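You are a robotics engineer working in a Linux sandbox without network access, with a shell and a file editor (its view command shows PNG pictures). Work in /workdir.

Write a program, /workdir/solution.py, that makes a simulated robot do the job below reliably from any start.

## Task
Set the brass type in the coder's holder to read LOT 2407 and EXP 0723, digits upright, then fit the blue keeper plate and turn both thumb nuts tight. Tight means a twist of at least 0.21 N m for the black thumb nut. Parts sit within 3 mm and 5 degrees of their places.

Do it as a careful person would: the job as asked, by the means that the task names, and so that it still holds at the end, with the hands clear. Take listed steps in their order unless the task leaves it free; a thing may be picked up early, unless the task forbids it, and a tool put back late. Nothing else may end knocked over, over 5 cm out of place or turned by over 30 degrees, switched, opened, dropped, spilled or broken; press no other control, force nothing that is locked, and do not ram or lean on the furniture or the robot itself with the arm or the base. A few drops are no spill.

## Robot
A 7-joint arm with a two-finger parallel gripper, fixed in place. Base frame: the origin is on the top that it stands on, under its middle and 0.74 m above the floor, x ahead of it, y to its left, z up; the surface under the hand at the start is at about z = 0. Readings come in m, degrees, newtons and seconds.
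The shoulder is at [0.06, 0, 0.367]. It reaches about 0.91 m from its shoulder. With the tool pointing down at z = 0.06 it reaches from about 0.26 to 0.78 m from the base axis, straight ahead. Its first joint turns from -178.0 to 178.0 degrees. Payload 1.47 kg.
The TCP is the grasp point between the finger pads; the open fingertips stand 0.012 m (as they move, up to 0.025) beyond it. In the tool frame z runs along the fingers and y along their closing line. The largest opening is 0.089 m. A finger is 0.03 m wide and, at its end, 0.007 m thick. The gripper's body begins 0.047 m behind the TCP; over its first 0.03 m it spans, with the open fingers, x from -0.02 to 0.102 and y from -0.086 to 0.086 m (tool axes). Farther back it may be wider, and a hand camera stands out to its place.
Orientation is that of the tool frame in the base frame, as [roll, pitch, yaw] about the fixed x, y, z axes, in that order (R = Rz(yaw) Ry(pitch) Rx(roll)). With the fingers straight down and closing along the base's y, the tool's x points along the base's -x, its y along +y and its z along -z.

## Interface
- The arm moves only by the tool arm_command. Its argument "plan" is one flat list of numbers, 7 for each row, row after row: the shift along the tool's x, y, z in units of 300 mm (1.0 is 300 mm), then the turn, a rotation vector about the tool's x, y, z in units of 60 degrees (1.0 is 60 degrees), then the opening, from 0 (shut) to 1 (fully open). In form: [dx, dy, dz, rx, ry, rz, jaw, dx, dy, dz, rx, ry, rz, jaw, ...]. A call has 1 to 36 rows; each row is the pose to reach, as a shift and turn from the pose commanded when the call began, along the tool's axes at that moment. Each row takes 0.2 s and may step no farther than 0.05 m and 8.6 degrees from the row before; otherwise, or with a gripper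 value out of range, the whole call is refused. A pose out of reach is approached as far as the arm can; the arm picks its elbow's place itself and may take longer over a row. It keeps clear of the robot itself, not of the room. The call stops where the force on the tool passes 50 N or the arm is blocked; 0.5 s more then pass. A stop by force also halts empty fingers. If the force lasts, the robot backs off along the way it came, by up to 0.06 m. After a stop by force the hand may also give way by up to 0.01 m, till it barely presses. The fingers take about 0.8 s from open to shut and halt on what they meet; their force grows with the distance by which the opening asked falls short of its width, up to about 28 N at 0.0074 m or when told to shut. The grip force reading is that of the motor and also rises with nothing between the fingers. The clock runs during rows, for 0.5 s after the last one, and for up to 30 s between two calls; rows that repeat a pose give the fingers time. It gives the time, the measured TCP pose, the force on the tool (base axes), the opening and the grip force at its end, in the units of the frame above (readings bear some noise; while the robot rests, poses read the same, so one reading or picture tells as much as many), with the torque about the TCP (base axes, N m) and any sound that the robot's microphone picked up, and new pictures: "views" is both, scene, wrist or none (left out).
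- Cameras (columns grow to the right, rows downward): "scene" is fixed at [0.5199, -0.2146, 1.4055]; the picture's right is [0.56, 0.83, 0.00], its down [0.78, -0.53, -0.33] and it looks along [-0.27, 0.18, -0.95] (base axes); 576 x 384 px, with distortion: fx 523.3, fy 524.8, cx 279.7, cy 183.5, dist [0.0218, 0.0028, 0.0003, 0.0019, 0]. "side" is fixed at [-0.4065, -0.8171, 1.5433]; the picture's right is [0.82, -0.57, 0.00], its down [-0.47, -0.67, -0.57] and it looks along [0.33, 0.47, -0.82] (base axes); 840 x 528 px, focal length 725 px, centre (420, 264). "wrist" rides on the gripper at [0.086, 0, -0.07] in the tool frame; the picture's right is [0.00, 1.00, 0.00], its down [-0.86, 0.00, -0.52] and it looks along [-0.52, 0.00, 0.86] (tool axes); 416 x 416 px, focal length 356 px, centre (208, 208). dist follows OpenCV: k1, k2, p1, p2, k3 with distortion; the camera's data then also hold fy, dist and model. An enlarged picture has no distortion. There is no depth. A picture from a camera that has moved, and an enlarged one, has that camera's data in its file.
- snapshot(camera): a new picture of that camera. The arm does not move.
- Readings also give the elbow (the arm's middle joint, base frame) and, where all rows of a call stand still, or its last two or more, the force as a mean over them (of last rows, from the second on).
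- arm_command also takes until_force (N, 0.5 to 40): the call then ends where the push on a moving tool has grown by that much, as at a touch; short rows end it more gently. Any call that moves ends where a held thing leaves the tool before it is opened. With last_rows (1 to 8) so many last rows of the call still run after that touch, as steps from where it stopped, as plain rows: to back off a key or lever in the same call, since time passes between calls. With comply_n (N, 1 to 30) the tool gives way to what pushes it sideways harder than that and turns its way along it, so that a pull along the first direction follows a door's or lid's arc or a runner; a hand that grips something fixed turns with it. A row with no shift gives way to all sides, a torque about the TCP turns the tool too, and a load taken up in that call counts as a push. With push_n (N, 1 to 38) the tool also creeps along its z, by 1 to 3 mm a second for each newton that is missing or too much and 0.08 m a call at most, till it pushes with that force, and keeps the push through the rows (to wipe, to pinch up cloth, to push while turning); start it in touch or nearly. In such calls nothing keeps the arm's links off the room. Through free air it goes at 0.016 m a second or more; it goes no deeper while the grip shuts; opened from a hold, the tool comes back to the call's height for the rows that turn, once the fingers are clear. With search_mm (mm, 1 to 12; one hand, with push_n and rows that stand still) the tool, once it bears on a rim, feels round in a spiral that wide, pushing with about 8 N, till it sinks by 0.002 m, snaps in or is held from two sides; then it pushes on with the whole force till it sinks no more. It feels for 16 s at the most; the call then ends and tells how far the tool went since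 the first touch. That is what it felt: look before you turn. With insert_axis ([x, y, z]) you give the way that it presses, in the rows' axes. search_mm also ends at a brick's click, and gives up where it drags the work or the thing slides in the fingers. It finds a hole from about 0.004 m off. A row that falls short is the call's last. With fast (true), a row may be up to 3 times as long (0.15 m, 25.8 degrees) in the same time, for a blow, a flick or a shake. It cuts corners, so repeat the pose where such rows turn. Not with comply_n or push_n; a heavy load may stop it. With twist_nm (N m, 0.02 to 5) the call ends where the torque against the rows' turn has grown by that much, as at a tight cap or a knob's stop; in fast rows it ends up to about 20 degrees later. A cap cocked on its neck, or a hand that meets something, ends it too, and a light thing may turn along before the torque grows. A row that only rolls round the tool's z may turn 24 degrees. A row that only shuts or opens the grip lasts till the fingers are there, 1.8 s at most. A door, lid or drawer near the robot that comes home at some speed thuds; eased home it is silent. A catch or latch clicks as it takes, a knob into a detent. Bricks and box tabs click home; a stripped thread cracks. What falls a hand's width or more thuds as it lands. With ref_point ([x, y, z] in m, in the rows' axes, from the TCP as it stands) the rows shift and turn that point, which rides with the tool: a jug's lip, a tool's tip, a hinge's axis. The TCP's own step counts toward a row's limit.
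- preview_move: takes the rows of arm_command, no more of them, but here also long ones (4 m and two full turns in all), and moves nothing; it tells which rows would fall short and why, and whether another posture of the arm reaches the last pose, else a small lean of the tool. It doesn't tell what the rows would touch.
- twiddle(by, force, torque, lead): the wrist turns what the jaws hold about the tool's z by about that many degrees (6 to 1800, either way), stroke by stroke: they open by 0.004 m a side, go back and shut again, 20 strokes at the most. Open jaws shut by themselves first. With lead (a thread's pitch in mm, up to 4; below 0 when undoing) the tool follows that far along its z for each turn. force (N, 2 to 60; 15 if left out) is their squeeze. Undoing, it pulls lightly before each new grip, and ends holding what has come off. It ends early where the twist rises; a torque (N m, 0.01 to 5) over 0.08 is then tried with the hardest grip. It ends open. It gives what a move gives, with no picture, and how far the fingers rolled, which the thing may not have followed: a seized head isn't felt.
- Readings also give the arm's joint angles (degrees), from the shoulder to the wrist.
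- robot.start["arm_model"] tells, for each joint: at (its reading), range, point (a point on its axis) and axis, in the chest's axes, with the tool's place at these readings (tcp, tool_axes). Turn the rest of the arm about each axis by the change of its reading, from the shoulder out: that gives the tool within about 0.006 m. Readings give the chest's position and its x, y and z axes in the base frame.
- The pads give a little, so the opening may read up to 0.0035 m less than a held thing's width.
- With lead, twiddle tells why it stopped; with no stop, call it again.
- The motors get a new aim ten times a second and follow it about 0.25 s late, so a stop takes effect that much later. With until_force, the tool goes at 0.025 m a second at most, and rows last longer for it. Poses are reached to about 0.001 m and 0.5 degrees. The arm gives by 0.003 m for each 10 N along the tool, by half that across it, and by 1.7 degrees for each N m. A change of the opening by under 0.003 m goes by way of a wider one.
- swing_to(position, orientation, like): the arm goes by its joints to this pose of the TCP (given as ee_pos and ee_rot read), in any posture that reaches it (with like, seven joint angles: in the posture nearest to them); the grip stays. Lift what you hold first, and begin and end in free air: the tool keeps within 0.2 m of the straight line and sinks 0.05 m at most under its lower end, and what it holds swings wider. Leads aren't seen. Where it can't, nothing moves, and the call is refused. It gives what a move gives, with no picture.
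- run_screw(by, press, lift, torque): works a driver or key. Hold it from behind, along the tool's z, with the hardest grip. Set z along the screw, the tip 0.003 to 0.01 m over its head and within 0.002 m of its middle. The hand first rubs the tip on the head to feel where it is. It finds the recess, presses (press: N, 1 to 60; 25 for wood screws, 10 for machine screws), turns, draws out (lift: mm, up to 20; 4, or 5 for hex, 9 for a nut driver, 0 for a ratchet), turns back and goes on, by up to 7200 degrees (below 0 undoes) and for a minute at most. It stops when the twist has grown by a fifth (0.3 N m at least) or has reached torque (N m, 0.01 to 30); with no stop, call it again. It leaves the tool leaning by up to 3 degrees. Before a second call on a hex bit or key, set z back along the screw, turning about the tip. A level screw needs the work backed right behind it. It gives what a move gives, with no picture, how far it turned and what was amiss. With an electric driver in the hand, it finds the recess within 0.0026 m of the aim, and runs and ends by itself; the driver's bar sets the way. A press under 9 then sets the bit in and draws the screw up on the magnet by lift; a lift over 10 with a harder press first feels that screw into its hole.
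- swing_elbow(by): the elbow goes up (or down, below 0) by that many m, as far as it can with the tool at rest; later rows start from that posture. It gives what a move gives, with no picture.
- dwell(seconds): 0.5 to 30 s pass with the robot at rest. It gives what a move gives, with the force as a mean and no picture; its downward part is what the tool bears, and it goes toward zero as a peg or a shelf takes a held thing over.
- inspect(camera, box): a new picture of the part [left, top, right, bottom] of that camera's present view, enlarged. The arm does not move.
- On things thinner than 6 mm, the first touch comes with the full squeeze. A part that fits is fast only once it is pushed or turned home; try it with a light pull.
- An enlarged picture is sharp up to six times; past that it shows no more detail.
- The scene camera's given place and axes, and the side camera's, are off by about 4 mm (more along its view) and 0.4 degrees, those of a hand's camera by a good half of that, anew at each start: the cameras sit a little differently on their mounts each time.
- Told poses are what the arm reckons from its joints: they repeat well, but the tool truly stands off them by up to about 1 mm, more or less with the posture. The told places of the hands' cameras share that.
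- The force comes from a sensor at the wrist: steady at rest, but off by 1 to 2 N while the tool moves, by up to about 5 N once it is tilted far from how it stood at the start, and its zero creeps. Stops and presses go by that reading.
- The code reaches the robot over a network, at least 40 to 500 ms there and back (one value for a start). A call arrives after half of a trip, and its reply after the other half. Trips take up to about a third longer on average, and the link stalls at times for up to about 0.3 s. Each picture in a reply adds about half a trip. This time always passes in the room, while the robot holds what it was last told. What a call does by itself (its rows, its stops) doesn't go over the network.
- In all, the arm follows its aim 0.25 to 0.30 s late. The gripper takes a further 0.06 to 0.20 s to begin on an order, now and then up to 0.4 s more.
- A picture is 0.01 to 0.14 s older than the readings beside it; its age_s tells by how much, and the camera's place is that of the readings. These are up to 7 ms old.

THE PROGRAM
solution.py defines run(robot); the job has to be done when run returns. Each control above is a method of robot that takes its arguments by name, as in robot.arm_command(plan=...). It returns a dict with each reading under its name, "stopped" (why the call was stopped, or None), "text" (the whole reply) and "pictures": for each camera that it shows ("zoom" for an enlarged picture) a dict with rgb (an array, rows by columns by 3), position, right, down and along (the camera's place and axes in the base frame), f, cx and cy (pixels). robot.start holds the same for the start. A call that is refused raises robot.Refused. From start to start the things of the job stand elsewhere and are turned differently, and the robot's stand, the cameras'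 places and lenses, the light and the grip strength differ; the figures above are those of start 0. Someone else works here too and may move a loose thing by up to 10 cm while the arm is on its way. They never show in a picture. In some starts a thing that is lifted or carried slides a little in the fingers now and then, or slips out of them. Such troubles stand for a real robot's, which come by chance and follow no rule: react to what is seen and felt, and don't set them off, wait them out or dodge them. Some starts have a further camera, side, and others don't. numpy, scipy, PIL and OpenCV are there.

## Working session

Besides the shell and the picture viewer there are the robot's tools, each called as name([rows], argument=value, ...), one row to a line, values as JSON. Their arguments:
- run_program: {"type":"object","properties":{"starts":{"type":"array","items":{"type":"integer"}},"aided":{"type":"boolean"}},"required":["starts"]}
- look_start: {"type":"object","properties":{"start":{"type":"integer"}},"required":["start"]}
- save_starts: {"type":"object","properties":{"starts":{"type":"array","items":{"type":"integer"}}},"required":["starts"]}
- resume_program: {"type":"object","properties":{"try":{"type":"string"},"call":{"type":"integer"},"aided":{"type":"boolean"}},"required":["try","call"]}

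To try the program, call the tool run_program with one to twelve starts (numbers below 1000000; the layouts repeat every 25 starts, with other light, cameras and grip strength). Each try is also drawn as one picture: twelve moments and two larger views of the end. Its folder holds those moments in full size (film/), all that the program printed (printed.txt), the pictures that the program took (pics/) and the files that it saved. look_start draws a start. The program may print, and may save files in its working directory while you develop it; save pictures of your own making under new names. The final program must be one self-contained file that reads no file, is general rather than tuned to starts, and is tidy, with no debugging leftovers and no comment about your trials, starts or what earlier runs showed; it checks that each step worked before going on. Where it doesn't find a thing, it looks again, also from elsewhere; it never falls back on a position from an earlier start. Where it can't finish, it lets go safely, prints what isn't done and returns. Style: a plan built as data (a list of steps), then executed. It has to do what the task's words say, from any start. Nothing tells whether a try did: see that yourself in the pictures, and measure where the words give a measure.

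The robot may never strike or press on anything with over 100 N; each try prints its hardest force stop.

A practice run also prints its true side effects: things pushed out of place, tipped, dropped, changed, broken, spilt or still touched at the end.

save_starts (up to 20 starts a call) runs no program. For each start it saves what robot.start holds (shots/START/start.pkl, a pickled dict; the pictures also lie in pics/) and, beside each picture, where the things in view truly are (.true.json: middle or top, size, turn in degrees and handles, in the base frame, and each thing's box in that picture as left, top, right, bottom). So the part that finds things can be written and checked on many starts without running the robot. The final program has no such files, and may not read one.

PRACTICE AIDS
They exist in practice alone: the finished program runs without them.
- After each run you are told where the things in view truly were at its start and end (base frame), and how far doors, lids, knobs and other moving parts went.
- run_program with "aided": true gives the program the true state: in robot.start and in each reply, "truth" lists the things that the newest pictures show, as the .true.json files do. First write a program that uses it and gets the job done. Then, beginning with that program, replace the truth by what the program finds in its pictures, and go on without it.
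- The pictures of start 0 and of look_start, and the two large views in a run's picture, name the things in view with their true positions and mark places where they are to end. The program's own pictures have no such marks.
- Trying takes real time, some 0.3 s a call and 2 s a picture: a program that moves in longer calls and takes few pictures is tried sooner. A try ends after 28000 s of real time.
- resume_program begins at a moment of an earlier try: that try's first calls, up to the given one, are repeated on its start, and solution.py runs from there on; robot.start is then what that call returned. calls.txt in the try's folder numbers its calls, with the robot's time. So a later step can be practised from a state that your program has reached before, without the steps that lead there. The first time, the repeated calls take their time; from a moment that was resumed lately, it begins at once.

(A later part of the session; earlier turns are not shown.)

```bash
cd /workdir; cat src/j_eyes.py; cat src/e_picture.py
```

```text
# ------------------------------------------------------------------ looking

TOURS = [(0.26, 20), (0.36, 28), (0.3, 5)]
PATTERNS = {"leaflet": LEAFLET_PATTERN, "tray": TRAY_PATTERN, "plate": PLATE_PATTERN}
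GOOD_MATCH, PLATE_LEVELS = 0.68, (0, 0.015, 0.03, 0.045)
ROUGH_PLATE_FIT = (0.004, 0.004, 0.008, 4, 4, 3), (0.008, 0.005, 0.003)
WIDE_PLATE_FIT = (0.008, 0.008, 0.006, 4, 4, 3), (0.012, 0.008, 0.004, 0.002, 0.001)
FINE_PLATE_FIT = (0.004, 0.004, 0.004, 3, 3, 3), (0.006, 0.003, 0.0015, 0.001)
POCKET_ROWS = np.array([box((-0.036, 0.036), (-0.011, 0.011), (0, BLOCK_TOP), shift(y=y))
                        for y in (-ROW_OFFSET, ROW_OFFSET)])
BLOCK_WALLS = np.array([box((x, x), (-0.042, 0.042), (0, BLOCK_TOP)) for x in (-0.09, 0.09)]
                       + [box((-0.09, 0.09), (y, y), (0, BLOCK_TOP)) for y in (-0.042, 0.042)])
ROW_NAMES = np.array([(x, side * y, BLOCK_TOP) for x in np.arange(-0.062, -0.042, 0.001)
                      for y in (0.021, 0.024, 0.027) for side in (-1, 1)])


class Eyes:
    """Finds and measures things with the wrist camera, and keeps the cell's list of them true."""

    def __init__(self, cell):
        self.cell, self.arm = cell, cell.arm
        self.losses = []

    def shoot(self, point=None, span=None):
        """A picture; in a wide one the leaflet is left out, as it bears drawings of the parts."""
        return self.arm.shoot(self.cell.screens if point is None else STAND, point, span)

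    def tour(self, radius, tilt):
        """Go round the base high above the bench, pausing at each view."""
        way = -1 if self.arm.tool[1, 3] > 0 else 1
        for azimuth in way * np.arange(-90, 91, 30):
            tool = (flat(*self.cell.model.hub, 0, azimuth) @ flat(radius, 0, 0.62, 194)
                    @ turn("x", 180) @ turn("y", tilt) @ pose(-self.arm.mount[:3, 3]))
            for joints in self.cell.model.postures([tool])[0][:1]:
                with contextlib.suppress(Setback):
                    self.cell.take_view(tool, joints)
                    yield

    def survey(self):
        """Find the holder and all that stands round it."""
        cell, pictures = self.cell, []
        cell.things = []
        self.arm.slide(raised(self.arm.tool, max(0, 0.4 - self.arm.tool[2, 3])), stride=0.04)
        for radius, tilt in TOURS:
            pictures += [self.shoot() for _ in self.tour(radius, tilt)]
            matches, (leaflet, holder), _ = zip(locate(pictures, LEAFLET_PATTERN), locate(pictures, HOLDER_PATTERN))
            if min(matches) > GOOD_MATCH:
                break
        else:
            raise Setback("the holder and its leaflet were not found")
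        if apply(inverse(holder), leaflet[:3, 3])[1] < 0:
            holder = holder @ turn("z", 180)
        cell.things = [Thing("holder", holder), Thing("wall", holder), Thing("leaflet", leaflet)]
        self.calibrate()
        for picture in pictures:
            picture.mount = self.arm.mount
        self.update("leaflet", pictures)
        pictures = [picture.behind(cell.screens) for picture in pictures]
        for kind in ("tray", "plate"):
            self.update(kind, pictures)
        self.visit([spot for picture in pictures for _, spot in self.unexplained(picture)])
        for thing in self.unsure():
            self.study(thing)

    def calibrate(self):
        """Measure the holder, and the camera's true place on the hand, from views all round the pockets."""
        holder, pictures = self.cell.all("holder")[0], []
        middle = apply(holder.frame, BLOCK_TOP * UP)
        views = [((0.36, 0.3), (10, 25, -10), range(0, 360, 20))]
        views += [((0.22, 0.27), (30, 15, 40), range(yaw, yaw + 70, 15)) for yaw in range(0, 360, 90)]
        for view in views:
            with contextlib.suppress(Setback):
                if self.cell.look_at(middle, *view):
                    pictures.append(self.shoot(middle, 0.14))
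        if len(pictures) < 2:
            raise Setback("the holder could not be seen from close by")
        frame, mount, share = fit_pockets(pictures, holder.frame)
        if share < 0.65:
            raise Setback("the pockets do not show where they should")
        for picture in pictures:
            picture.mount = self.arm.mount = mount

        def lettering(frame):
            return sum(np.nanstd(sample(p.grey, p.project(apply(frame, ROW_NAMES))[None])) for p in pictures)

        holder.frame = max(frame, frame @ turn("z", 180), key=lettering)

    def update(self, kind, pictures, levels=(0,)):
        """Note where the pictures show one of the large things, if they do."""
        cell, known = self.cell, self.cell.all(kind)
        found = [locate(pictures, PATTERNS[kind], level, lambda frame: cell.on_bench(frame[:3, 3])) for level in levels]
        match, frame, picture = max(found, key=lambda result: result[0])
        if match < GOOD_MATCH or kind == "plate" and fit_plate(picture, frame, *ROUGH_PLATE_FIT)[1] < 0.7:
            return
        if known:
            known[0].frame = frame
        else:
            cell.things.append(Thing(kind, frame))

    def lookalikes(self, picture, kind):
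        """What may pass for a part: the leaflet's drawings of type, or the holder's dark pockets and walls."""
        if kind == "type":
            return self.cell.screens
        holder = self.cell.holder
        middles, eye = BLOCK_WALLS[:, :2, 3], apply(inverse(holder), picture.eye)[:2]
        return moved(holder, np.concatenate([POCKET_ROWS, BLOCK_WALLS[((eye - middles) * middles).sum(1) > 0]]))

    def unexplained(self, picture):
        """Spots on the bench that may be type or nuts and that nothing known accounts for."""
        cell = self.cell
        picture = picture.behind(grown(cell.boxes(cell.all("type", "nut")), 0.003))
        return [(kind, spot) for kind in ("type", "nut")
                for spot in spots(picture.behind(self.lookalikes(picture, kind)), kind) if cell.on_bench(spot)]

    def scan(self, near=None):
        """Take a close look at whatever is new in the present view, or near a point in it."""
        picture = self.shoot()
        for kind, spot in self.unexplained(picture):
            fresh = all(np.linalg.norm(thing.middle[:2] - spot[:2]) > 0.012 for thing in self.cell.all("type", "nut"))
            if fresh and picture.shows(spot, 12)[0] and (near is None or np.linalg.norm(spot - near) < 0.13):
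                self.examine(kind, spot)
        return picture

    def visit(self, places):
        """Scan each of the places from above."""
        while places:
            place = min(places, key=lambda place: np.linalg.norm(place - self.arm.tool[:3, 3]))
            places = [other for other in places if np.linalg.norm(other - place) > 0.01]
            with contextlib.suppress(Setback):
                if self.cell.look_at(place):
                    picture = self.scan()
                    screens = grown(picture.screens, 0.01)
                    places = [other for other in places if not picture.shows(other, 30, screens)[0]]

    def circle(self, place):
        """Go round a place, pausing at a close view from each of three sides."""
        for yaw in (0, 120, 240):
            with contextlib.suppress(Setback):
                if self.cell.look_at(place, (0.22, 0.28, 0.36), (25, 40, 10), range(yaw, yaw + 100, 20)):
                    yield

    def standing_type(self, picture, point):
        """The type near a point that stands upright, on something or in a pocket, and whose label can be read."""
        found = []
        for digit, frame in read_labels(picture, point + 0.018 * UP, [UP], (0.003, 0.003, 0.03, 6, 6, 10)):
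            label = apply(frame, TYPE_HEIGHT * UP)
            floors = [self.cell.level_at(label)]
            floors += [POCKET_FLOOR for pocket in POCKETS if apart(self.cell.holder @ pocket, frame) < 0.007]
            floor = min(floors, key=lambda floor: abs(floor - frame[2, 3]))
            if abs(floor - frame[2, 3]) < 0.01 and lean_of(frame) < 6:
                x, y, _ = picture.on_plane(picture.project(label), (floor + TYPE_HEIGHT) * UP)
                found.append(Thing("type", flat(x, y, floor, yaw_of(frame)), digit))
        return [thing for thing in found
                if apart(thing.frame, pose(point)) < 0.022 and not self.on_its_back(picture, thing)]

    def on_its_back(self, picture, thing):
        """Whether the brass shows that the label which was read is the one on the front."""
        outline = self.outline([picture], "type", thing.middle)
        lying = thing.frame @ shift(z=TYPE_HEIGHT) @ inverse(FRONT_LABEL)
        return outline.overlap(lying) > outline.overlap(thing.frame) + 0.14

    def standing_nut(self, picture, point):
        """The nut near a point, if it stands with its black face up."""
        frame, share = fit_nut(picture, pose(point - 0.018 * UP), (0.003, 0.003, 0.0005, 0.1, 0.1, 0.1))
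        return [Thing("nut", frame)] if share > 0.7 else []

    def outline(self, pictures, kind, point):
        """The outline of a piece of type or a nut at a point, with what may look like it left out."""
        cell = self.cell
        others = [thing for thing in cell.all(kind) if thing.placed or apart(pose(thing.middle), pose(point)) > 0.016]
        pictures = [picture.behind(cell.boxes(others)).behind(self.lookalikes(picture, kind)) for picture in pictures]
        return Outline(pictures, kind, point)

    def examine(self, kind, point, picture=None):
        """Look closely for a piece of type or a nut at a point; notes and returns what is there."""
        cell, level = self.cell, self.cell.level_at(point)
        picture, point = picture or self.shoot(point, 0.075), np.append(point[:2], level + 0.018)
        placed = [thing for thing in cell.all(kind) if thing.placed]
        seen = (self.standing_type if kind == "type" else self.standing_nut)(picture, point)
        seen = [thing for thing in seen if all(apart(thing.frame, other.frame) > 0.007 for other in placed)]
        if not seen:
            frame, overlap = self.outline([picture], kind, point - 0.008 * UP).fit(level)
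            if overlap > (0.3 if kind == "type" else 0.6):
                seen = [Thing(kind, shift(*Thing(kind, frame).middle[:2], level), sure=False)]
        covered = [point[:2]] + [thing.middle[:2] for thing in seen]
        for old in cell.loose(kind):
            if np.linalg.norm(covered - old.middle[:2], axis=1).min() < 0.012:
                cell.things.remove(old)
        cell.things += seen
        return min(seen, key=lambda thing: np.linalg.norm(thing.middle - point), default=None)

    def unsure(self):
        """The things of which it is not known how they lie, as long as they stay so."""
        return (thing for thing in self.cell.loose("type", "nut") if thing in self.cell.things and not thing.sure)

    def study(self, thing):
        """Look at a thing from three sides to tell how it lies; one of the views may miss it."""
        pictures, misses = [], 0
        for _ in self.circle(thing.middle):
            picture = self.shoot(thing.middle, 0.085)
            found = self.examine(thing.kind, thing.middle, picture)
            misses += not found
            if misses > 1 or found and found.sure:
                return
            if found:
                thing, pictures = found, pictures + [picture]
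        self.cell.forget(thing)
        if pictures:
            outline = self.outline(pictures, thing.kind, thing.middle - 0.008 * UP)
            fits = [outline.fit(thing.frame[2, 3], may_lean=True)]
            if thing.kind == "type":
                fits += [(frame, outline.overlap(frame) + 0.15) for frame in label_poses(pictures, thing.middle)]
            frame, overlap = max(fits, key=lambda fit: fit[1])
            if overlap > 0.55 and lean_of(frame) > 2 or overlap > 0.7 and thing.kind == "nut":
                thing.frame, thing.sure = frame, True
        if thing.sure or thing.kind == "type" and not misses:
            self.cell.things.append(thing)

    def confirm(self, thing):
        """From close above a loose thing: the thing as it lies now, or None if it has gone."""
        found, fit = thing, 1.0
        if thing.kind == "plate":
            thing.frame, fit = fit_plate(self.shoot(), thing.frame, *WIDE_PLATE_FIT)
        elif lean_of(thing.frame) > 2:
            outline = self.outline([self.shoot(thing.middle, 0.085)], thing.kind, thing.middle)
            thing.frame, fit = outline.refine(thing.frame, Outline.LEVEL_STEPS)
        else:
            found = self.examine(thing.kind, thing.middle)
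        if not found or not found.sure or fit < (0.6 if thing.kind == "plate" else 0.5):
            self.lose(thing, thing.middle)
            return None
        self.scan(near=found.middle)
        return found if found in self.cell.things else None

    def lose(self, thing, place):
        self.cell.forget(thing)
        self.losses.append(np.append(place[:2], 0.018))

    def review(self, place, **view):
        """Look afresh at everything loose round a place."""
        cell = self.cell
        with contextlib.suppress(Setback):
            if cell.look_at(place, **view):
                picture = self.shoot()
                self.update("tray", [picture])
                if not any(thing.placed for thing in cell.all("plate")):
                    self.update("plate", [picture], PLATE_LEVELS)
                for thing in cell.loose("type", "nut"):
                    near = thing in cell.things and np.linalg.norm(thing.middle - place) < 0.12
                    if near and picture.shows(thing.middle, 20)[0]:
                        self.examine(thing.kind, thing.middle)
                self.scan()
        for thing in self.unsure():
            self.study(thing)

    def search(self):
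        """Look ever more widely for something that is missing, pausing after each look."""
        places, self.losses = self.losses, []
        for place in places:
            self.review(place)
        yield
        for yaw, place in itertools.product((0, 120, 240), places):
            self.review(place, slants=(30, 45, 15), yaws=range(yaw, yaw + 120, 20))
            yield
        for radius, tilt in TOURS:
            for _ in self.tour(radius, tilt):
                picture = self.shoot()
                if not self.cell.all("plate"):
                    self.update("plate", [picture], PLATE_LEVELS)
                for kind, spot in self.unexplained(picture):
                    self.examine(kind, spot)
                for thing in self.unsure():
                    self.study(thing)
                yield

    def find(self, kind, digit):
        """The loose things of this kind and digit, and fallen type that may be it; what is on the holder is first."""
        def rank(thing):
            off_holder = self.cell.level_at(thing.middle, ["holder"]) < 0.003
            return off_holder, lean_of(thing.frame) > 2, apart(thing.frame, self.cell.holder)

        for _ in self.search():
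            things = [thing for thing in self.cell.loose(kind) if thing.sure and thing.digit in (digit, None)]
            if things:
                return sorted(things, key=rank)
        raise Setback(f"no loose {digit or kind} was found")

    def measure(self, kind, frame, slack=1.0):
        """The true pose of a thing that should be near a pose, in the hand or in its seat, and its digit.

        slack is how far it may lean across the fingers, in degrees.
        """
        cell = self.cell
        if kind == "type":
            picture, leeway = self.shoot(apply(frame, 0.022 * UP), 0.065), (0.003, 0.003, 0.003, slack, 6, 5)
            labels = read_labels(picture, apply(frame, TYPE_HEIGHT * UP), [frame[:3, 2]], leeway)
            digit, found = min(labels, key=lambda item: apart(item[1], frame), default=(None, None))
            if not labels or apart(found, frame) > 0.012:
                return None, None
            return fit_type(picture, found, leeway, cell.boxes(cell.all("holder"))), digit
        if kind == "plate":
            hiding = grown(cell.boxes(cell.all("type")), 0.001)
            found, share = fit_plate(self.shoot(), frame, *FINE_PLATE_FIT, hiding)
        else:
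            picture = self.shoot(apply(frame, NUT_HEIGHT * UP), 0.06)
            found, share = fit_nut(picture, frame, (0.003, 0.003, 0.003, 4, 4, 0.1))
        return found if share > 0.6 else None, None

    def measure_holder(self):
        """Correct the holder's pose for the way that the arm stands now, from its empty pockets."""
        cell, holder = self.cell, self.cell.all("holder")[0]
        filled = [thing for thing in cell.all("type") if thing.placed]
        edges = np.vstack([edges for pocket, edges in zip(POCKETS, np.split(POCKET_EDGES, len(POCKETS)))
                           if all(apart(holder.frame @ pocket, thing.frame) > 0.005 for thing in filled)])
        hiding = grown(np.concatenate([cell.boxes(filled), moved(self.arm.tool, cell.load)]), 0.001)
        picture = self.shoot(apply(holder.frame, edges[:, :3]).mean(0), 0.03 + np.ptp(edges[:, :2], axis=0).max())
        frame, share = fit_edges([picture], "grey", edges, holder.frame, (0.001, 0.001, 0.0003, 0.02, 0.02, 0.1),
                                 (0.0012, 0.0006, 0.0004), hiding)
        if share > 0.6:
            self.move_holder(frame)

    def move_holder(self, frame):
        change = frame @ inverse(self.cell.holder)
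        for thing in self.cell.things:
            if thing.placed or thing.kind == "holder":
                thing.frame = change @ thing.frame

# ------------------------------------------------------------------ pictures

class Picture:
    """A picture of the wrist camera, with the boxes that stood in its way."""

    def __init__(self, data, tool, mount, screens):
        self.rgb = data["rgb"].astype(np.float32)
        self.focal, self.middle = data["f"], np.array([data["cx"], data["cy"]])
        self.size = np.array(self.rgb.shape[1::-1])
        self.tool, self.mount, self.screens = tool, mount, screens

    @property
    def frame(self):
        return self.tool @ self.mount

    @property
    def eye(self):
        return self.frame[:3, 3]

    @cached_property
    def grey(self):
        return self.rgb.mean(2)

    @cached_property
    def pale(self):
        """High on paper and low on brass, however brightly that shines."""
        return self.rgb[..., 2] - self.rgb[..., 0]

    @cached_property
    def blue(self):
        red, _, blue = cv2.split(self.rgb)
        return (blue - red) / (blue + red + 20)

    @cached_property
    def red(self):
        red, green, blue = cv2.split(cv2.GaussianBlur(self.rgb, (0, 0), 0.8))
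        return (red - green - np.maximum(green - blue, 0)) / (red + 15)

    @cached_property
    def clear(self):
        """Which pixels nothing hides."""
        pixels = 4 * np.indices(self.size[::-1] // 4)[::-1].reshape(2, -1).T + 2
        free = np.isinf(ray_depths(self.eye, self.rays(pixels), grown(self.screens, 0.003)))
        free = ndimage.binary_erosion(free.reshape(self.size[::-1] // 4), border_value=1)
        return cv2.resize(free.astype(np.uint8), tuple(self.size), interpolation=cv2.INTER_NEAREST) > 0

    def behind(self, boxes):
        """The same picture with further boxes in its way."""
        result = copy.copy(self)
        result.screens = np.concatenate([self.screens, boxes])
        vars(result).pop("clear", None)
        return result

    def project(self, points):
        local = apply(inverse(self.frame), points)
        return self.middle + self.focal * local[..., :2] / np.maximum(local[..., 2:], 1e-3)

    def rays(self, pixels):
        slopes = (pixels - self.middle) / self.focal
        return np.concatenate([slopes, np.ones_like(slopes[..., :1])], axis=-1) @ self.frame[:3, :3].T

    def on_plane(self, pixels, point, normal=UP):
        rays = self.rays(np.asarray(pixels, float))
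        return self.eye + rays * ((point - self.eye) @ normal / (rays @ normal))[..., None]

    def scale(self, point):
        """Pixels per metre at a point."""
        return self.focal / ((point - self.eye) @ self.frame[:3, 2])

    def shows(self, points, border=0.0, also=()):
        points = np.atleast_2d(points)
        pixels = self.project(points)
        screens = np.concatenate([self.screens, np.reshape(also, (-1, 4, 4))])
        inside = ((pixels > border) & (pixels < self.size - border)).all(1)
        return inside & (ray_depths(self.eye, points - self.eye, screens) > 0.995)


def sample(image, pixels):
    """Values of an image at rows of pixels; outside it they are not numbers."""
    places = np.clip(pixels - 0.5, -9, 9999).astype(np.float32)
    return np.vstack([cv2.remap(image, places[i:i + 30000], None, cv2.INTER_LINEAR, borderValue=np.nan)
                      for i in range(0, len(places), 30000)])


def blurred(image, sigma):
    return cv2.GaussianBlur(image, (0, 0), sigma)


def likeness(rows, wanted):
    """Correlation of each row with the wanted values, and the share of the row that is known."""
    known = np.isfinite(rows)
    count = known.sum(1) + 1e-9
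    rows = np.where(known, rows, 0)
    mean, wanted_mean = rows.sum(1) / count, known @ wanted / count
    spread = ((rows ** 2).sum(1) / count - mean ** 2) * (known @ wanted ** 2 / count - wanted_mean ** 2)
    return (rows @ wanted / count - mean * wanted_mean) / np.sqrt(np.maximum(spread, 1e-9)), count / len(wanted)


def blobs(mask):
    """The pixels of each connected patch of a mask."""
    labels, _ = ndimage.label(mask, np.ones((3, 3)))
    return [np.stack(where[::-1], 1) + 0.5 for where in ndimage.value_indices(labels, ignore_value=0).values()]


# ------------------------------------------------------------------ fitting edges

def rectangle(x, y, z, width, length, rise, count=6):
    """Edge points with their normals; the picture rises outward (1) or inward (-1) there."""
    spread = np.linspace(-0.36, 0.36, count)
    return np.array([row for side in (-1, 1) for t in spread for row in
                     ((x + side * width / 2, y + t * length, z, side * rise, 0, 0),
                      (x + t * width, y + side * length / 2, z, 0, side * rise, 0))])


def circle(x, y, z, radius, rise, count=24):
    return np.array([(x + radius * np.cos(a), y + radius * np.sin(a), z, rise * np.cos(a), rise * np.sin(a), 0)
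                     for a in np.linspace(0, 2 * np.pi, count, endpoint=False)])


def trace(picture, image, edges, frame, reach, hiding):
    """Where the edges show: which of them were found, their pixels and the ways across them."""
    points, normals = apply(frame, edges[:, :3]), edges[:, 3:] @ frame[:3, :3].T
    pixels = picture.project(points)
    across = unit(picture.project(points + 1e-4 * np.cross(normals, frame[:3, 2])) - pixels)[:, ::-1] * (1, -1)
    span = ((picture.project(points + reach * normals) - pixels) * across).sum(1)
    step = across * (np.sign(span) * np.maximum(np.abs(span), 2.5) / 12)[:, None]
    profile = sample(image, pixels[:, None] + np.arange(-16, 17)[:, None] * step[:, None])
    slope = ndimage.gaussian_filter1d(profile, 1.0, axis=1, order=1)[:, 3:-3]
    seen = np.isfinite(slope).all(1) & picture.shows(points, also=hiding)
    slope = np.nan_to_num(slope)
    peak = np.clip(slope.argmax(1), 1, 25)
    before, top, after = (slope[np.arange(len(peak)), peak + k] for k in (-1, 0, 1))
    offset = peak - 13 + np.clip(0.5 * (before - after) / (before - 2 * top + after - 1e-9), -1, 1)
    found = seen & (top >= np.maximum(before, after)) & (top > 0)
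    if found.any():
        found &= top > 0.2 * np.median(top[found])
    return found, pixels + offset[:, None] * step, across, seen


def fit_edges(pictures, feature, edges, frame, leeway, reaches, hiding=(), mount_leeway=()):
    """The pose that lays the edges on the pictures, and the share of them that agree with it.

    leeway is the doubt about the first guess, along and about its axes. With mount_leeway
    the camera's place on the hand is fitted too.
    """
    images = [blurred(getattr(picture, feature), 0.8) for picture in pictures]
    mounts = [picture.mount for picture in pictures]
    doubt = np.concatenate([leeway, mount_leeway]).reshape(-1, 6) * np.repeat([1, np.pi / 180], 3)

    def placed(values):
        steps = values.reshape(-1, 6) * doubt
        if len(steps) > 1:
            for picture, mount in zip(pictures, mounts):
                picture.mount = mount @ nudge(steps[1])
        return frame @ nudge(steps[0])

    def misses(values):
        points = apply(placed(values), edges[:, :3])
        return np.concatenate([((picture.project(points) - pixels) * across).sum(1)[found]
                               for picture, (found, pixels, across, _) in zip(pictures, traces)])

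    values = np.zeros(doubt.size)
    for reach in reaches:
        current = placed(values)
        traces = [trace(picture, image, edges, current, reach, hiding) for picture, image in zip(pictures, images)]
        slack = max(0.7, 0.25 * reach * max(picture.scale(current[:3, 3]) for picture in pictures))
        weight = slack * np.sqrt(30 / len(edges))
        values = least_squares(lambda v: np.append(weight * np.arcsinh(misses(v) / slack), v), values, max_nfev=15).x
    agreeing = (np.abs(misses(values)) < 1.5 * slack).sum()
    return placed(values), agreeing / max(sum(seen.sum() for *_, seen in traces), len(edges) / 4)
```

```bash
cd /workdir; cat src/i_cell.py; cat src/h_arm.py; cat dev/cellof.py dev/s2.py dev/trace.py dev/ed.py
```

```text
# ------------------------------------------------------------------ planning among the things

HOVER, SPARE_OPENING, TIGHT_GAP, TRAVEL_GAP, LEAVING_GAP = 0.07, 0.013, 0.0015, 0.018, 0.003
TALLEST_THING, TALLEST_PART, DRAG_LENGTH, STROKE = 0.32, 0.042, 0.05, 120
JOINT_WEIGHTS = np.array([1, 1, 1, 1, 0.6, 0.6, 0.3])
DETOUR_MEAN, DETOUR_SPREAD = np.array([(0, -25, 0, -25, 0, 0, 0), (20, 15, 20, 15, 25, 25, 40)])
Reach = namedtuple("Reach", "frame tool hover joints awkward")
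Move = namedtuple("Move", "grasp taking aside")


def raised(frame, height):
    return shift(z=height) @ frame


def joint_span(a, b):
    return np.abs((a - b) * JOINT_WEIGHTS).max(-1)


def skewed(tools, angle):
    """Poses of the tool, each turned about the upright through its fingertips."""
    pivots = tools[:, :3, 3] + 0.02 * tools[:, :3, 2]
    result = turn("z", angle) @ tools
    result[:, :3, 3] += pivots - apply(turn("z", angle), pivots)
    return result


def hand_costs(tools, widths, obstacles):
    """How ill each pose of the open hand suits: the less it leans and the more room it has, the better."""
    leans, rolls, gaps = 180 - lean_of(tools), np.abs(tools[:, 2, 1]), np.zeros(len(tools))
    for width in set(widths):
        which = (widths == width) & (rolls < 0.45) & (leans < 72)
        gaps[which] = hand_gaps(tools[which], width + SPARE_OPENING, obstacles, 13)
    costs = np.maximum(leans - 40, 0) / 30 + leans / 150 + 2 * rolls + 150 * np.maximum(0.004 - gaps, 0)
    return np.where(gaps > TIGHT_GAP, costs, np.inf)


class Cell:
    """What is known of the bench, and moves that keep clear of it."""

    def __init__(self, arm):
        self.arm, self.model = arm, arm.model
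        self.things = []
        self.held, self.grasp = None, None
        self.bad_postures = []
        self.random = np.random.default_rng(0)

    def all(self, *kinds):
        return [thing for thing in self.things if thing.kind in kinds]

    def loose(self, *kinds):
        return [thing for thing in self.all(*kinds) if not thing.placed and thing is not self.held]

    def forget(self, thing):
        self.things = [other for other in self.things if other is not thing]

    def boxes(self, things):
        return np.concatenate([NOTHING] + [thing.boxes for thing in things if thing is not self.held])

    @property
    def holder(self):
        return self.all("holder")[0].frame

    @property
    def screens(self):
        return np.concatenate([STAND] + [moved(leaflet.frame, LEAFLET_PRINT) for leaflet in self.all("leaflet")])

    @property
    def in_hand(self):
        """The pose of the held thing in the tool frame."""
        return inverse(self.grasp.tool)

    @property
    def load(self):
        return moved(self.in_hand, SHAPES[self.held.kind]) if self.held else NOTHING

    def obstacles(self, but=None):
        things = self.boxes(thing for thing in self.things if thing is not but)
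        return np.concatenate([BENCH, grown(STAND, 0.001), COLUMN, things])

    def on_bench(self, point, margin=0.0):
        local = apply(inverse(self.holder), point)
        return abs(local[0]) < 0.65 - margin and abs(local[1]) < 0.39 - margin

    def level_at(self, point, kinds=tuple(BASE_BOXES)):
        """The height of the bench, or of what stands on it, under a point."""
        bases = np.concatenate([BENCH, *(thing.boxes[:BASE_BOXES[thing.kind]] for thing in self.all(*kinds)
                                         if thing is not self.held)])
        return 0.2 - ray_depths(np.append(point[:2], 0.2), -UP[None], bases)[0]

    def arm_gaps(self, joints):
        """The gap between the arm's links and all else, for each row of joint angles."""
        _, middles, radii = self.model.balls(joints)
        outer = np.concatenate([BENCH, self.boxes(self.things), STAND[1:2]])
        gaps = point_gaps(middles.reshape(-1, 3), outer).min(1).reshape(len(middles), -1) - radii
        own = point_gaps(middles[:, 5:].reshape(-1, 3), np.concatenate([STAND, COLUMN])).min(1)
        return np.minimum(gaps.min(1), (own.reshape(len(middles), -1) - radii[5:]).min(1))

    def room(self, joints, opening):
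        """The gap round the arm, the hand and its load, for each row of joint angles.

        Low down there may be things that have not been seen yet.
        """
        tools = self.model.forward(joints)[0]
        hand = swept(tools, np.concatenate([hand_boxes(opening), self.load]))
        above = corners(hand)[..., 2].min(1) - (TALLEST_PART if self.all("leaflet") else TALLEST_THING)
        gaps = np.minimum(box_gaps(hand, self.obstacles(), 0.03), np.maximum(above, above / 10))
        return np.minimum(self.arm_gaps(joints), gaps.reshape(len(tools), -1).min(1))

    def reach(self, thing, frame, grasp, obstacles, seating=False, least=TIGHT_GAP):
        """How the hand can take or leave a thing at a pose, or None.

        For seating it has to come straight down, and with a nut it needs room for a stroke.
        A reach is awkward if it begins close to the robot's stand or swings the joints far.
        """
        tool = frame @ grasp.tool
        if np.linalg.norm(apply(tool, -0.27 * UP) - self.model.shoulder) > 0.72:
            return None
        stroke = STROKE + 10 if seating and thing.kind == "nut" else 0
        hand = hand_boxes(grasp.width + SPARE_OPENING)
        hand = np.concatenate([hand_boxes(grasp.width)[:4], hand[:4], grown(hand[4:], 0.002)])
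        hand = swept([tool @ turn("z", roll) for roll in range(0, stroke + 1, 10)], hand)
        if box_gap(hand, obstacles, 0.005) < least:
            return None
        postures = [joints for joints in self.model.postures([tool])[0]
                    if self.arm_gaps(joints) > 0.003 and joints[6] + stroke < self.model.high[6] - 5]
        body = moved(frame, SHAPES[thing.kind])
        ways = [UP, -tool[:3, 2], unit(UP / 2 - tool[:3, 2] * (1, 1, 0))]
        found = []
        for way in ways[:1 if seating else 3] if postures else ():
            steps = [pose(way * length) for length in np.linspace(0.01, HOVER, 7)]
            if box_gap(swept(steps, hand), obstacles, 0.005) < least:
                continue
            if not seating and box_gap(swept(steps[2:], body), obstacles, 0.005) < least:
                continue
            joints, good = postures, True
            for step in steps[::2]:
                joints, fine = self.model.solve(step @ tool, joints, 6)
                good &= fine
            cramped = box_gap(moved(steps[-1], hand), np.concatenate([STAND, COLUMN])) < 0.018
            for low, high in zip(np.array(postures)[good], joints[good]):
                if self.arm_gaps(high) > 0.003:
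                    awkward = (cramped or joint_span(low, high) > 32) + self.failures(high)
                    found.append(Reach(frame, tool, steps[-1] @ tool, high, awkward))
                    if not awkward:
                        return found[-1]
        return min(found, key=lambda reach: reach.awkward, default=None)

    def failures(self, joints):
        """How often a move has failed in about this posture."""
        return sum(int(joint_span(joints, other) < 15) for other in self.bad_postures)

    @contextlib.contextmanager
    def trying(self, joints):
        """Remember a posture in which a move fails."""
        try:
            yield
        except Setback:
            self.bad_postures.append(joints)
            raise

    def effort(self, joints):
        """How far off a posture is; one with the wrist turned over or near its stop counts as far."""
        return joint_span(joints, self.arm.joints) + abs(joints[4]) + 30 * (abs(joints[6]) > 165)

    def reaches(self, thing, frames, grasp, **options):
        """The ways to take or leave a thing at equally good poses, the easiest first."""
        obstacles = self.obstacles(but=thing)
        found = filter(None, (self.reach(thing, frame, grasp, obstacles, **options) for frame in frames))
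        return sorted(found, key=lambda reach: (reach.awkward, self.effort(reach.joints)))

    def route(self, end):
        """Postures that lead to the given one clear of everything, from trees of moves grown at both ends.

        A load is kept low; the longer the search lasts, the higher it may go.
        """
        ends = np.array([self.arm.joints, end])
        room = self.room(ends, self.arm.width)
        least = np.minimum(room, 0.6 * room) - 0.001
        ceiling = self.model.forward(ends)[0][:, 2, 3].max() + (0.04 if self.held else np.inf)

        def clear(a, b):
            joints = np.linspace(a, b, int(joint_span(a, b) / 2) + 4)
            wanted = np.minimum(TRAVEL_GAP, (least + 0.0006 * joint_span(joints[:, None], ends)).min(1))
            return self.model.forward(joints)[0][:, 2, 3].max() < ceiling and all(
                (self.room(joints[k::4], self.arm.width) > wanted[k::4]).all() for k in range(4))

        trees = [[ends[0]]], [[ends[1]]]
        for attempt in range(1500):
            ceiling += 0.0005
            tree, other = trees[attempt % 2], trees[1 - attempt % 2]
            if attempt:
                aim = ends[0] + self.random.random() * (ends[1] - ends[0])
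                aim += self.random.normal(DETOUR_MEAN, DETOUR_SPREAD) * self.random.uniform(0, 1.5)
                aim = np.clip(aim, self.model.low + 8, self.model.high - 8)
                path = min(tree, key=lambda path: joint_span(path[-1], aim))
                aim = path[-1] + (aim - path[-1]) * min(1, self.random.uniform(8, 40) / joint_span(path[-1], aim))
                if not clear(path[-1], aim):
                    continue
                tree.append(path + [aim])
            rest = min(other, key=lambda path: joint_span(path[-1], tree[-1][-1]))
            if clear(tree[-1][-1], rest[-1]):
                break
        else:
            raise Setback("there is no clear way for the arm")
        path, route = (tree[-1] + rest[::-1])[::-1 if attempt % 2 else 1], []
        while len(path) > 1:
            far = next(k for k in range(len(path) - 1, 0, -1) if k == 1 or clear(path[0], path[k]))
            route += list(np.linspace(path[0], path[far], int(joint_span(path[0], path[far]) / 55) + 2)[1:])
            path = path[far:]
        return route

    def travel(self, goal, joints):
        """Swing to a pose and posture; a swing that the robot refuses is made in halves."""
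        with self.trying(joints):
            route = self.route(joints)
            while route:
                try:
                    if not self.arm.swing(self.model.forward(route[0])[0][0] if route[1:] else goal, route[0]):
                        raise Setback("the arm was stopped on its way")
                    route.pop(0)
                except Refusal:
                    if joint_span(route[0], self.arm.joints) < 6 or len(route) > 30:
                        raise
                    route.insert(0, (route[0] + self.arm.joints) / 2)

    def take_view(self, tool, joints):
        """Go to a pose for looking, and get the fingers out of the picture."""
        self.travel(tool, joints)
        if self.arm.opening < FULL_OPENING:
            self.arm.grip(FULL_OPENING)

    def look_at(self, point, distances=(0.38, 0.28, 0.5), slants=(10, 25, 40, -10, -30), yaws=range(0, 360, 20)):
        """Bring the camera to a clear view of a point, slanted from upright; tells whether it could."""
        lean = np.degrees(np.arccos(self.arm.mount[2, 2]))
        views = list(itertools.product(slants, yaws))
        for distance in distances:
            aim = pose(-apply(self.arm.mount, distance * UP))
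            tools = [flat(*point, yaw) @ turn("x", 180) @ turn("y", lean - slant) @ aim for slant, yaw in views]
            options = [(abs(slant) + self.effort(joints) / 4 + 50 * self.failures(joints), tool, joints)
                       for (slant, _), tool, group in zip(views, tools, self.model.postures(tools)) for joints in group]
            for _, tool, joints in sorted(options, key=lambda option: option[0]):
                view = self.arm.view_from(tool, grown(self.screens, 0.012))
                if self.room(joints, FULL_OPENING) > 0.025 and view.shows(point + 0.03 * unit(view.eye - point))[0]:
                    self.take_view(tool, joints)
                    return True
        return False

    def openness(self, thing, places):
        """How much room a thing and the hand above it would have at each of the places (x, y)."""
        obstacles, points = self.obstacles(but=thing)[1:], np.column_stack([places, np.full(len(places), 0.03)])
        return np.minimum(point_gaps(points, obstacles).min(1) - thing.radius,
                          point_gaps(points + 0.13 * UP, obstacles).min(1) - 0.08)

    def free_places(self, thing, rest):
        """Poses for a thing over free, handy parts of the bench: for each of a few places, every turn."""
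        ring = np.concatenate([self.model.hub + radius * compass(range(-100, 101, 5))
                               for radius in np.arange(0.32, 0.61, 0.035)])
        places = [place for place, room in zip(ring, self.openness(thing, ring))
                  if room > 0.035 and self.on_bench((*place, 0), thing.radius + 0.07)]
        places.sort(key=lambda place: np.linalg.norm(place - thing.middle[:2]))
        return [[resting(thing.kind, rest, (*place, yaw), LEAVING_GAP) for yaw in range(0, 360, 30)]
                for place in places[:30:6]]

    def drag(self, thing):
        """How the shut fingertips can press on a thing and pull it toward the open: the reach and the pull, if any."""
        points, obstacles = corners(thing.boxes).reshape(-1, 3), self.obstacles(but=thing)
        top = points[points[:, 2] > points[:, 2].max() - 0.003].mean(0)
        pulls = DRAG_LENGTH * compass(range(0, 360, 20))
        radii = np.linalg.norm(top[:2] + pulls - self.model.hub, axis=1)
        merits = np.minimum(self.openness(thing, top[:2] + pulls), 0.05) - np.abs(radii - 0.45) / 4
        for pull in pulls[np.argsort(-merits)[:9]]:
            steps = [shift(*share * pull) for share in np.linspace(0.15, 1, 7)]
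            if box_gap(swept(steps, moved(shift(z=0.003), thing.boxes)), obstacles, 0.005) < 0:
                continue
            for tilt, yaw in itertools.product((0, 20, -20, 40, -40, 60, -60), range(0, 360, 30)):
                tool = (flat(*top, yaw) @ turn("x", 180) @ turn("y", tilt)
                        @ shift(np.sign(tilt) * FINGER_HALF_WIDTH, 0, -fingertip(0)))
                if box_gap(swept(steps, moved(tool, hand_boxes(0))), obstacles, 0.005) > TIGHT_GAP:
                    touch = Grasp(inverse(thing.frame) @ raised(tool, LEAVING_GAP), 0, 0)
                    reach = self.reach(thing, thing.frame, touch, obstacles)
                    if reach and reach.awkward < 2:
                        return reach, steps[-1]
        return None, None


class Errand:
    """The search for the moves that bring one thing to its seat."""

    def __init__(self, cell, thing, seats):
< truncated lines 291-293 >
...eats, self.finals[index], seating=True))

    def reaches(self, frames, grasp):
        return [reach for reach in self.cell.reaches(self.thing, frames, grasp) if reach.awkward <= self.tolerated]

    def direct_move(self, frame):
        """The best move that takes the thing with a grasp which also serves to seat it, or None."""
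        best, least = None, np.inf
        for index, grasp in enumerate(self.finals if lean_of(frame) < 12 else ()):
            takings = grasp.cost < least and self.reaches(self.thing.ways(frame), grasp)
            if takings and self.seatings(index):
                taking, seating = takings[0], self.seatings(index)[0]
                turns_over = (abs(taking.joints[4]) > 70) != (abs(seating.joints[4]) > 70)
                cost = grasp.cost + 0.4 * (turns_over + seating.awkward)
                best, least = (Move(grasp, taking, None), cost) if cost < least else (best, least)
        return best

    def turning_grasps(self, frame, rest):
        """Pairs of a pose and a grasp that suit the thing both as it lies and at rest on the bench, best first.

        A thing that is only to be shifted may be pinched askew.
        """
        kind, table, best = self.thing.kind, all_grasps(self.thing.kind), {}
        tools, widths, costs = (np.array(column) for column in zip(*table))
        costs = costs + 8 * widths + hand_costs(resting(kind, rest, (0, 0, 0), LEAVING_GAP) @ tools, widths, BENCH)
        usable = np.flatnonzero(np.isfinite(costs))
        obstacles = np.concatenate([self.cell.obstacles(but=self.thing), moved(frame, SHAPES[kind])])
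        skews = (0, -12, 12, -25, 25) if kind == "type" and rest[2, :3] @ frame[2, :3] > 0.95 else (0,)
        options = []
        for way, skew in itertools.product(self.thing.ways(frame), skews):
            takings = skewed(way @ tools[usable], skew)
            totals = costs[usable] + hand_costs(takings, widths[usable], obstacles) + abs(skew) / 25
            options += [option for option in zip(totals, usable, takings) if option[0] < np.inf]
        for _, index, tool in sorted(options, key=lambda option: option[0]):
            bearing = (widths[index], *np.round(tool[:3, 1:3].ravel(), 1))
            best.setdefault(bearing, (tool @ inverse(tools[index]), table[index]))
        return best.values()

    def moves_aside(self, frame, rest):
        """Some moves that leave the thing at rest on a free place."""
        takings = ((grasp, taking) for way, grasp in self.turning_grasps(frame, rest)
                   for taking in self.reaches([way], grasp))
        places = self.cell.free_places(self.thing, rest)
        for grasp, taking in itertools.islice(takings, 4):
            leavings = (reach for frames in places for reach in self.reaches(frames, grasp)[:9:2])
            yield from (Move(grasp, taking, reach.frame) for reach in itertools.islice(leavings, 6))

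    def first_move(self, frame, rests):
        """The first of the fewest moves that lead from a pose to the seat by way of the given rests, or None."""
        moves = (move for count, rest in enumerate(rests) for move in self.moves_aside(frame, rest)
                 if self.first_move(raised(move.aside, -LEAVING_GAP), rests[:count]))
        return self.direct_move(frame) or next(moves, None)

    @property
    def seat_is_free(self):
        return any(map(self.seatings, range(len(self.finals))))

    @cached_property
    def move(self):
        """The first move of the least awkward way to the seat, or None."""
        frame = self.thing.frame
        own = max(RESTS[self.thing.kind], key=lambda rest: rest[2, :3] @ frame[2, :3])
        rests = [np.eye(4), turn("y", 90), own] if lean_of(own) > 135 else [np.eye(4), own]
        for self.tolerated in (0, 1, np.inf) if self.seat_is_free else ():
            move = self.first_move(frame, rests)
            if move:
                return move
        return None

# ------------------------------------------------------------------ moving the arm

class Setback(Exception):
    """Something did not work out; the step may be tried again."""


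class Refusal(Setback):
    """The robot would not carry out a call."""


class Arm:
    """The robot's controls, in terms of poses, with its latest readings."""

    def __init__(self, robot):
        self.robot = robot
        self.model = Kinematics(robot.start)
        self.note(robot.start)
        self.opening = min(self.width, FULL_OPENING)
        camera = robot.start["pictures"]["wrist"]
        axes = Rotation.from_matrix(np.column_stack([camera["right"], camera["down"], camera["along"]]))
        self.mount = inverse(self.tool) @ pose(camera["position"], axes.as_matrix())
        self.lens = Picture(camera, self.tool, self.mount, None)

    def note(self, reply):
        self.tool = pose(reply["ee_pos"], Rotation.from_euler("xyz", reply["ee_rot"], degrees=True).as_matrix())
        self.joints, self.width = np.array(reply["joint angles"]), reply["gripper_width"]
        self.twist = reply["torque"][2]
        return reply

    def call(self, control, **arguments):
        try:
            reply = self.note(getattr(self.robot, control)(**arguments))
        except self.robot.Refused as refusal:
            raise Refusal(f"{control} was refused: {refusal}") from refusal
        if "left the tool" in (reply["stopped"] or ""):
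            raise Setback("the held thing slipped out of the fingers")
        return reply

    def rows(self, steps, **options):
        """Run rows given as poses in the tool's present axes."""
        plan = [[*step[:3, 3] / 0.3, *Rotation.from_matrix(step[:3, :3]).as_rotvec(degrees=True) / 60,
                 self.opening / FULL_OPENING] for step in steps]
        return self.call("arm_command", plan=np.ravel(plan).tolist(), **options)

    def slide(self, goal, stride=0.02, share=1.0, **options):
        """Go straight toward a pose; tells whether nothing stopped the move."""
        step = inverse(self.tool) @ goal
        values = share * np.append(step[:3, 3], Rotation.from_matrix(step[:3, :3]).as_rotvec())
        count = np.ceil(max(np.linalg.norm(values[:3]) / stride, np.linalg.norm(values[3:]) / 0.12))
        count = int(np.clip(count, 1, 36))
        return not self.rows([nudge(values * (k + 1) / count) for k in range(count)], **options)["stopped"]

    def downward(self, force):
        """The options that make a move press straight down with a force."""
        return {"push_n": force, "insert_axis": (-self.tool[2, :3]).tolist()}

    def settle(self, goal, point=(0, 0, 0)):
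        """Correct the pose till a point that rides with the tool stands right over its goal."""
        for _ in range(5):
            miss = apply(goal, point) - apply(self.tool, point)
            if np.linalg.norm(miss[:2]) < 0.0005 and abs(miss[2]) < 0.001 and difference(goal, self.tool)[1] < 0.6:
                return
            self.slide(goal, share=0.6)

    def swing(self, goal, joints):
        angles = Rotation.from_matrix(goal[:3, :3]).as_euler("xyz", degrees=True)
        reply = self.call("swing_to", position=goal[:3, 3].tolist(), orientation=angles.tolist(), like=joints.tolist())
        return not reply["stopped"]

    def grip(self, opening):
        self.opening = min(opening, FULL_OPENING)
        self.rows([np.eye(4)])

    def shoot(self, screens, point=None, span=None):
        """A picture of the wrist camera, enlarged to about span round a point if one is given."""
        screens = np.concatenate([moved(self.tool, hand_boxes(self.width)[:9]), screens])
        if point is None:
            return Picture(self.robot.snapshot(camera="wrist")["pictures"]["wrist"], self.tool, self.mount, screens)
        view = self.view_from(self.tool)
        half = np.clip(span * view.scale(point) / 2, view.size.min() / 12, view.size.min() / 2)
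        middle = np.clip(view.project(point), half, view.size - half)
        part = np.round([*(middle - half), *(middle + half)]).astype(int).tolist()
        return Picture(self.robot.inspect(camera="wrist", box=part)["pictures"]["zoom"], self.tool, self.mount, screens)

    def view_from(self, tool, screens=BENCH):
        """The camera as it would stand at a pose of the tool."""
        self.lens.tool, self.lens.mount, self.lens.screens = tool, self.mount, screens
        return self.lens
exec(open('/workdir/dev/vis.py').read())
class R:
    def __init__(s,n): s.start=pickle.load(open(f'/workdir/shots/{n%25}/start.pkl','rb'))
def job_of(run,step=-1):
    L=pickle.load(open(f'/workdir/runs/{run}/log.pkl','rb'));name,n,T,m=L['states'][step]
    job=Job(R(int(run.split('start')[1])));job.arm.mount=m
    for t in T:
        t.update(kind='type',sure=False) if t['kind']=='clutter' else 0;th=Thing(t['kind'],t['frame'],t['digit']);vars(th).update(t);job.cell.things.append(th)
        if 'name' in t: job.fitted[t['name']]=th
    return job
"s2.py RUN:i,i,a-b ... -> pics/s.png"
exec(open('/workdir/dev/vis.py').read())
L=[]
for a in sys.argv[1:]:
    run,ids=a.split(':');P,S=load(run)
    for x in ids.split(','):
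        L+=[p for p in P if p.n==int(x[1:])] if x[0]=='n' else (P[int(x.split('-')[0]):int(x.split('-')[1])+1] if '-' in x else [P[int(x)]])
show(L,ncol=min(5,len(L)),h=260)


# ---- TRACE (dev only)
import time as _time, traceback as _tb, pickle as _pk
np.set_printoptions(precision=1, suppress=True, linewidth=200)
_J = {'t': 0, 'pics': [], 'job': None, 'truth': {}}
def _mm(v): return (np.asarray(v) * 1e3).round(1)
def _f(F): return 'None' if F is None else f"{_mm(F[:3,3])} y{yaw_of(F):.1f} l{lean_of(F):.1f}"
def _rel(A, B):
    D = inverse(A) @ B
    return f"{_mm(D[:3,3])} r{Rotation.from_matrix(D[:3,:3]).as_rotvec(degrees=True).round(1)}"
_LOG = []
def _say(*a): _LOG.append(' '.join(map(str, (f"{_J['t']:.0f}s #{_J.get('n',0)}", *a))))
_print = print
def print(*a, **k): _say('>>', *a); _print(*a, **k)
def _wrap(cls, name, after=None, before=None):
    old = getattr(cls, name)
    def new(self, *a, **k):
        b = before(self, *a, **k) if before else None
        r = old(self, *a, **k)
        if after: after(self, r, b, *a, **k)
        return r
    setattr(cls, name, new)
def _note(s, r, b, *a):
    _J['t'] = r.get('time_s', 0); _J['last'] = r
_wrap(Arm, 'note', _note)
def _call(s, r, b, control, **k):
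    extra = [l for l in r['text'].split('\n') if l.split(':')[0] in ('sound', 'sounds', 'heard') or 'short' in l]
    if control == 'twiddle' or 'search_mm' in k or (r['stopped'] and 'as much as was asked' not in r['stopped'] and 'torque grew' not in r['stopped']) or extra:
        _say('CALL', control, 'search' * ('search_mm' in k), (r['stopped'] or '')[:60], [e[-95:] for e in extra], 'F', r['ft_force'], r['torque'], 'w', r['gripper_width'], r.get('fingers rolled'), _f(s.tool), s.joints.round().astype(int))
    if control == 'swing_to':
        d = np.abs(s.joints - k['like']).max()
        if d > 8: _say('swing off by', round(d), np.round(k['like']), s.joints.round())
_wrap(Arm, 'call', lambda *a, **k: _call(*a, **k))
_ocall = Arm.call
def _call2(s, control, **k):
    _J['n'] = _J.get('n', 0) + 1
    try: return _ocall(s, control, **k)
    except Setback as e:
        _say('RAISED', str(e)[:150], control, s.joints.round(), _f(s.tool), np.round(k.get('like', 0)), _mm(k.get('position', 0))); raise
Arm.call = _call2
def _shoot(s, r, b, *a):
    _J['n'] = _J.get('n', 0) + 1
    _J['pics'].append(dict(rgb=r.rgb.astype(np.uint8), f=r.focal, cx=r.middle[0], cy=r.middle[1], tool=r.tool, mount=r.mount, screens=r.screens, n=_J['n'], width=s.width))
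_wrap(Arm, 'shoot', _shoot)
_wrap(Eyes, 'calibrate', lambda s, r, b: _say('calibrated', _f(s.cell.holder), 'mount', _rel(b, s.arm.mount)), lambda s: s.arm.mount)
_wrap(Eyes, 'survey', lambda s, r, b: _say('things', '; '.join(f"{t.kind[0]}{t.digit or ''} {(t.middle[:2]*1e3).round().astype(int)}" + (' lying' if lean_of(t.frame) > 20 else '') + '?' * (not t.sure) for t in s.cell.things), 'pics', len(_J['pics'])))
_wrap(Eyes, 'confirm', lambda s, r, b, t: _say('confirm', t.kind, t.digit, (f'{r.digit} {_rel(b, r.frame)}' if r else 'GONE')), lambda s, t: t.frame)
_wrap(Eyes, 'measure', lambda s, r, b, kind, F, **k: _say('  measure', kind, r[1], _rel(F, r[0]) if r[0] is not None else 'FAILED', 'pic', len(_J['pics']) - 1))
_wrap(Eyes, 'measure_holder', lambda s, r, b: _say('  holder', _rel(b, s.cell.holder)), lambda s: s.cell.holder)
_wrap(Eyes, 'review', lambda s, r, b, p, **k: _say('review', _mm(p), [(t.kind[0] + '?' * (not t.sure), t.digit, round(lean_of(t.frame))) for t in s.cell.loose('type', 'nut', 'plate') if np.linalg.norm(t.middle - p) < .15]))
_wrap(Job, 'take', lambda s, r, b, t, m: _say('took', t.kind, t.digit, r, (round(lean_of(m.grasp.tool)), 'aside' * (m.aside is not None), 'awk', m.taking.awkward), 'w', s.arm.width, 'q5', round(s.arm.joints[4])))
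_wrap(Job, 'press_in', lambda s, r, b, seat, *a: _say('  pressed', _rel(seat, s.arm.tool @ s.cell.in_hand), 'F', _J['last']['ft_force'], _J['last']['torque'], 'q5', round(s.arm.joints[4])))
_wrap(Eyes, 'study', lambda s, r, b, t: _say('study', t.kind, _mm(t.middle), [(u.kind[0] + '?' * (not u.sure), u.digit, _mm(u.middle), u.frame[2, :3].round(2).tolist()) for u in s.cell.loose('type', 'nut') if np.linalg.norm(u.middle - t.middle) < .03], 'pic', len(_J['pics']) - 1))
_wrap(Job, 'wrench', lambda s, r, b, z: _say('  wrench', round(r, 2), 'zero', z, _J['last']['torque'], _J['last']['grip_force']))
_wrap(Job, 'stroke', lambda s, r, b, *a, **k: _say('  stroke', r, _J['last']['torque'], _J['last']['ft_force'], _mm(s.arm.tool[:3, 3]), s.arm.joints.round()))
_wrap(Job, 'drag', lambda s, r, b, t: _say('DRAGGED', t.kind, _mm(b), _mm(s.arm.tool[:3, 3])), lambda s, t: t.middle)
_oi = Job.__init__
def _init(s, robot): _oi(s, robot); _J['job'] = s
Job.__init__ = _init
_oc = carry_out
def carry_out(job, step):
    _say('==', step.name)
    _J.setdefault('states', []).append((step.name, _J.get('n', 0), copy.deepcopy(job.cell.things), job.arm.mount))
    for nm, t in job.fitted.items(): t.name = nm
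    _J['states'][-1] = (step.name, _J.get('n', 0), copy.deepcopy(job.cell.things), job.arm.mount)
    return _oc(job, step)
_run = run
def run(robot):
    t0 = _time.time()
    try: _run(robot)
    except Exception: print(_tb.format_exc()[-1500:])
    print('end; real', round(_time.time() - t0), 'cpu', round(_time.process_time()), 'pics', len(_J['pics']))
    open('trace.txt', 'w').write('\n'.join(_LOG) + '\n')
    _pk.dump(dict(pics=_J['pics'], states=[(a, n, [vars(t) for t in T], m) for a, n, T, m in _J.get('states', [])]), open('log.pkl', 'wb'))
import re
def sub(f,a,b,n=1):
    f='/workdir/src/'+f;s=open(f).read()
    assert s.count(a)>=1,(f,a[:60])
    assert n!=1 or s.count(a)==1,('many',f,a[:60])
    open(f,'w').write(s.replace(a,b))
def between(f,a,b,new):
    "replace from the start of a up to (not including) b"
    f='/workdir/src/'+f;s=open(f).read();i=s.index(a);j=s.index(b,i+1) if b else len(s)
    open(f,'w').write(s[:i]+new+s[j:])
```

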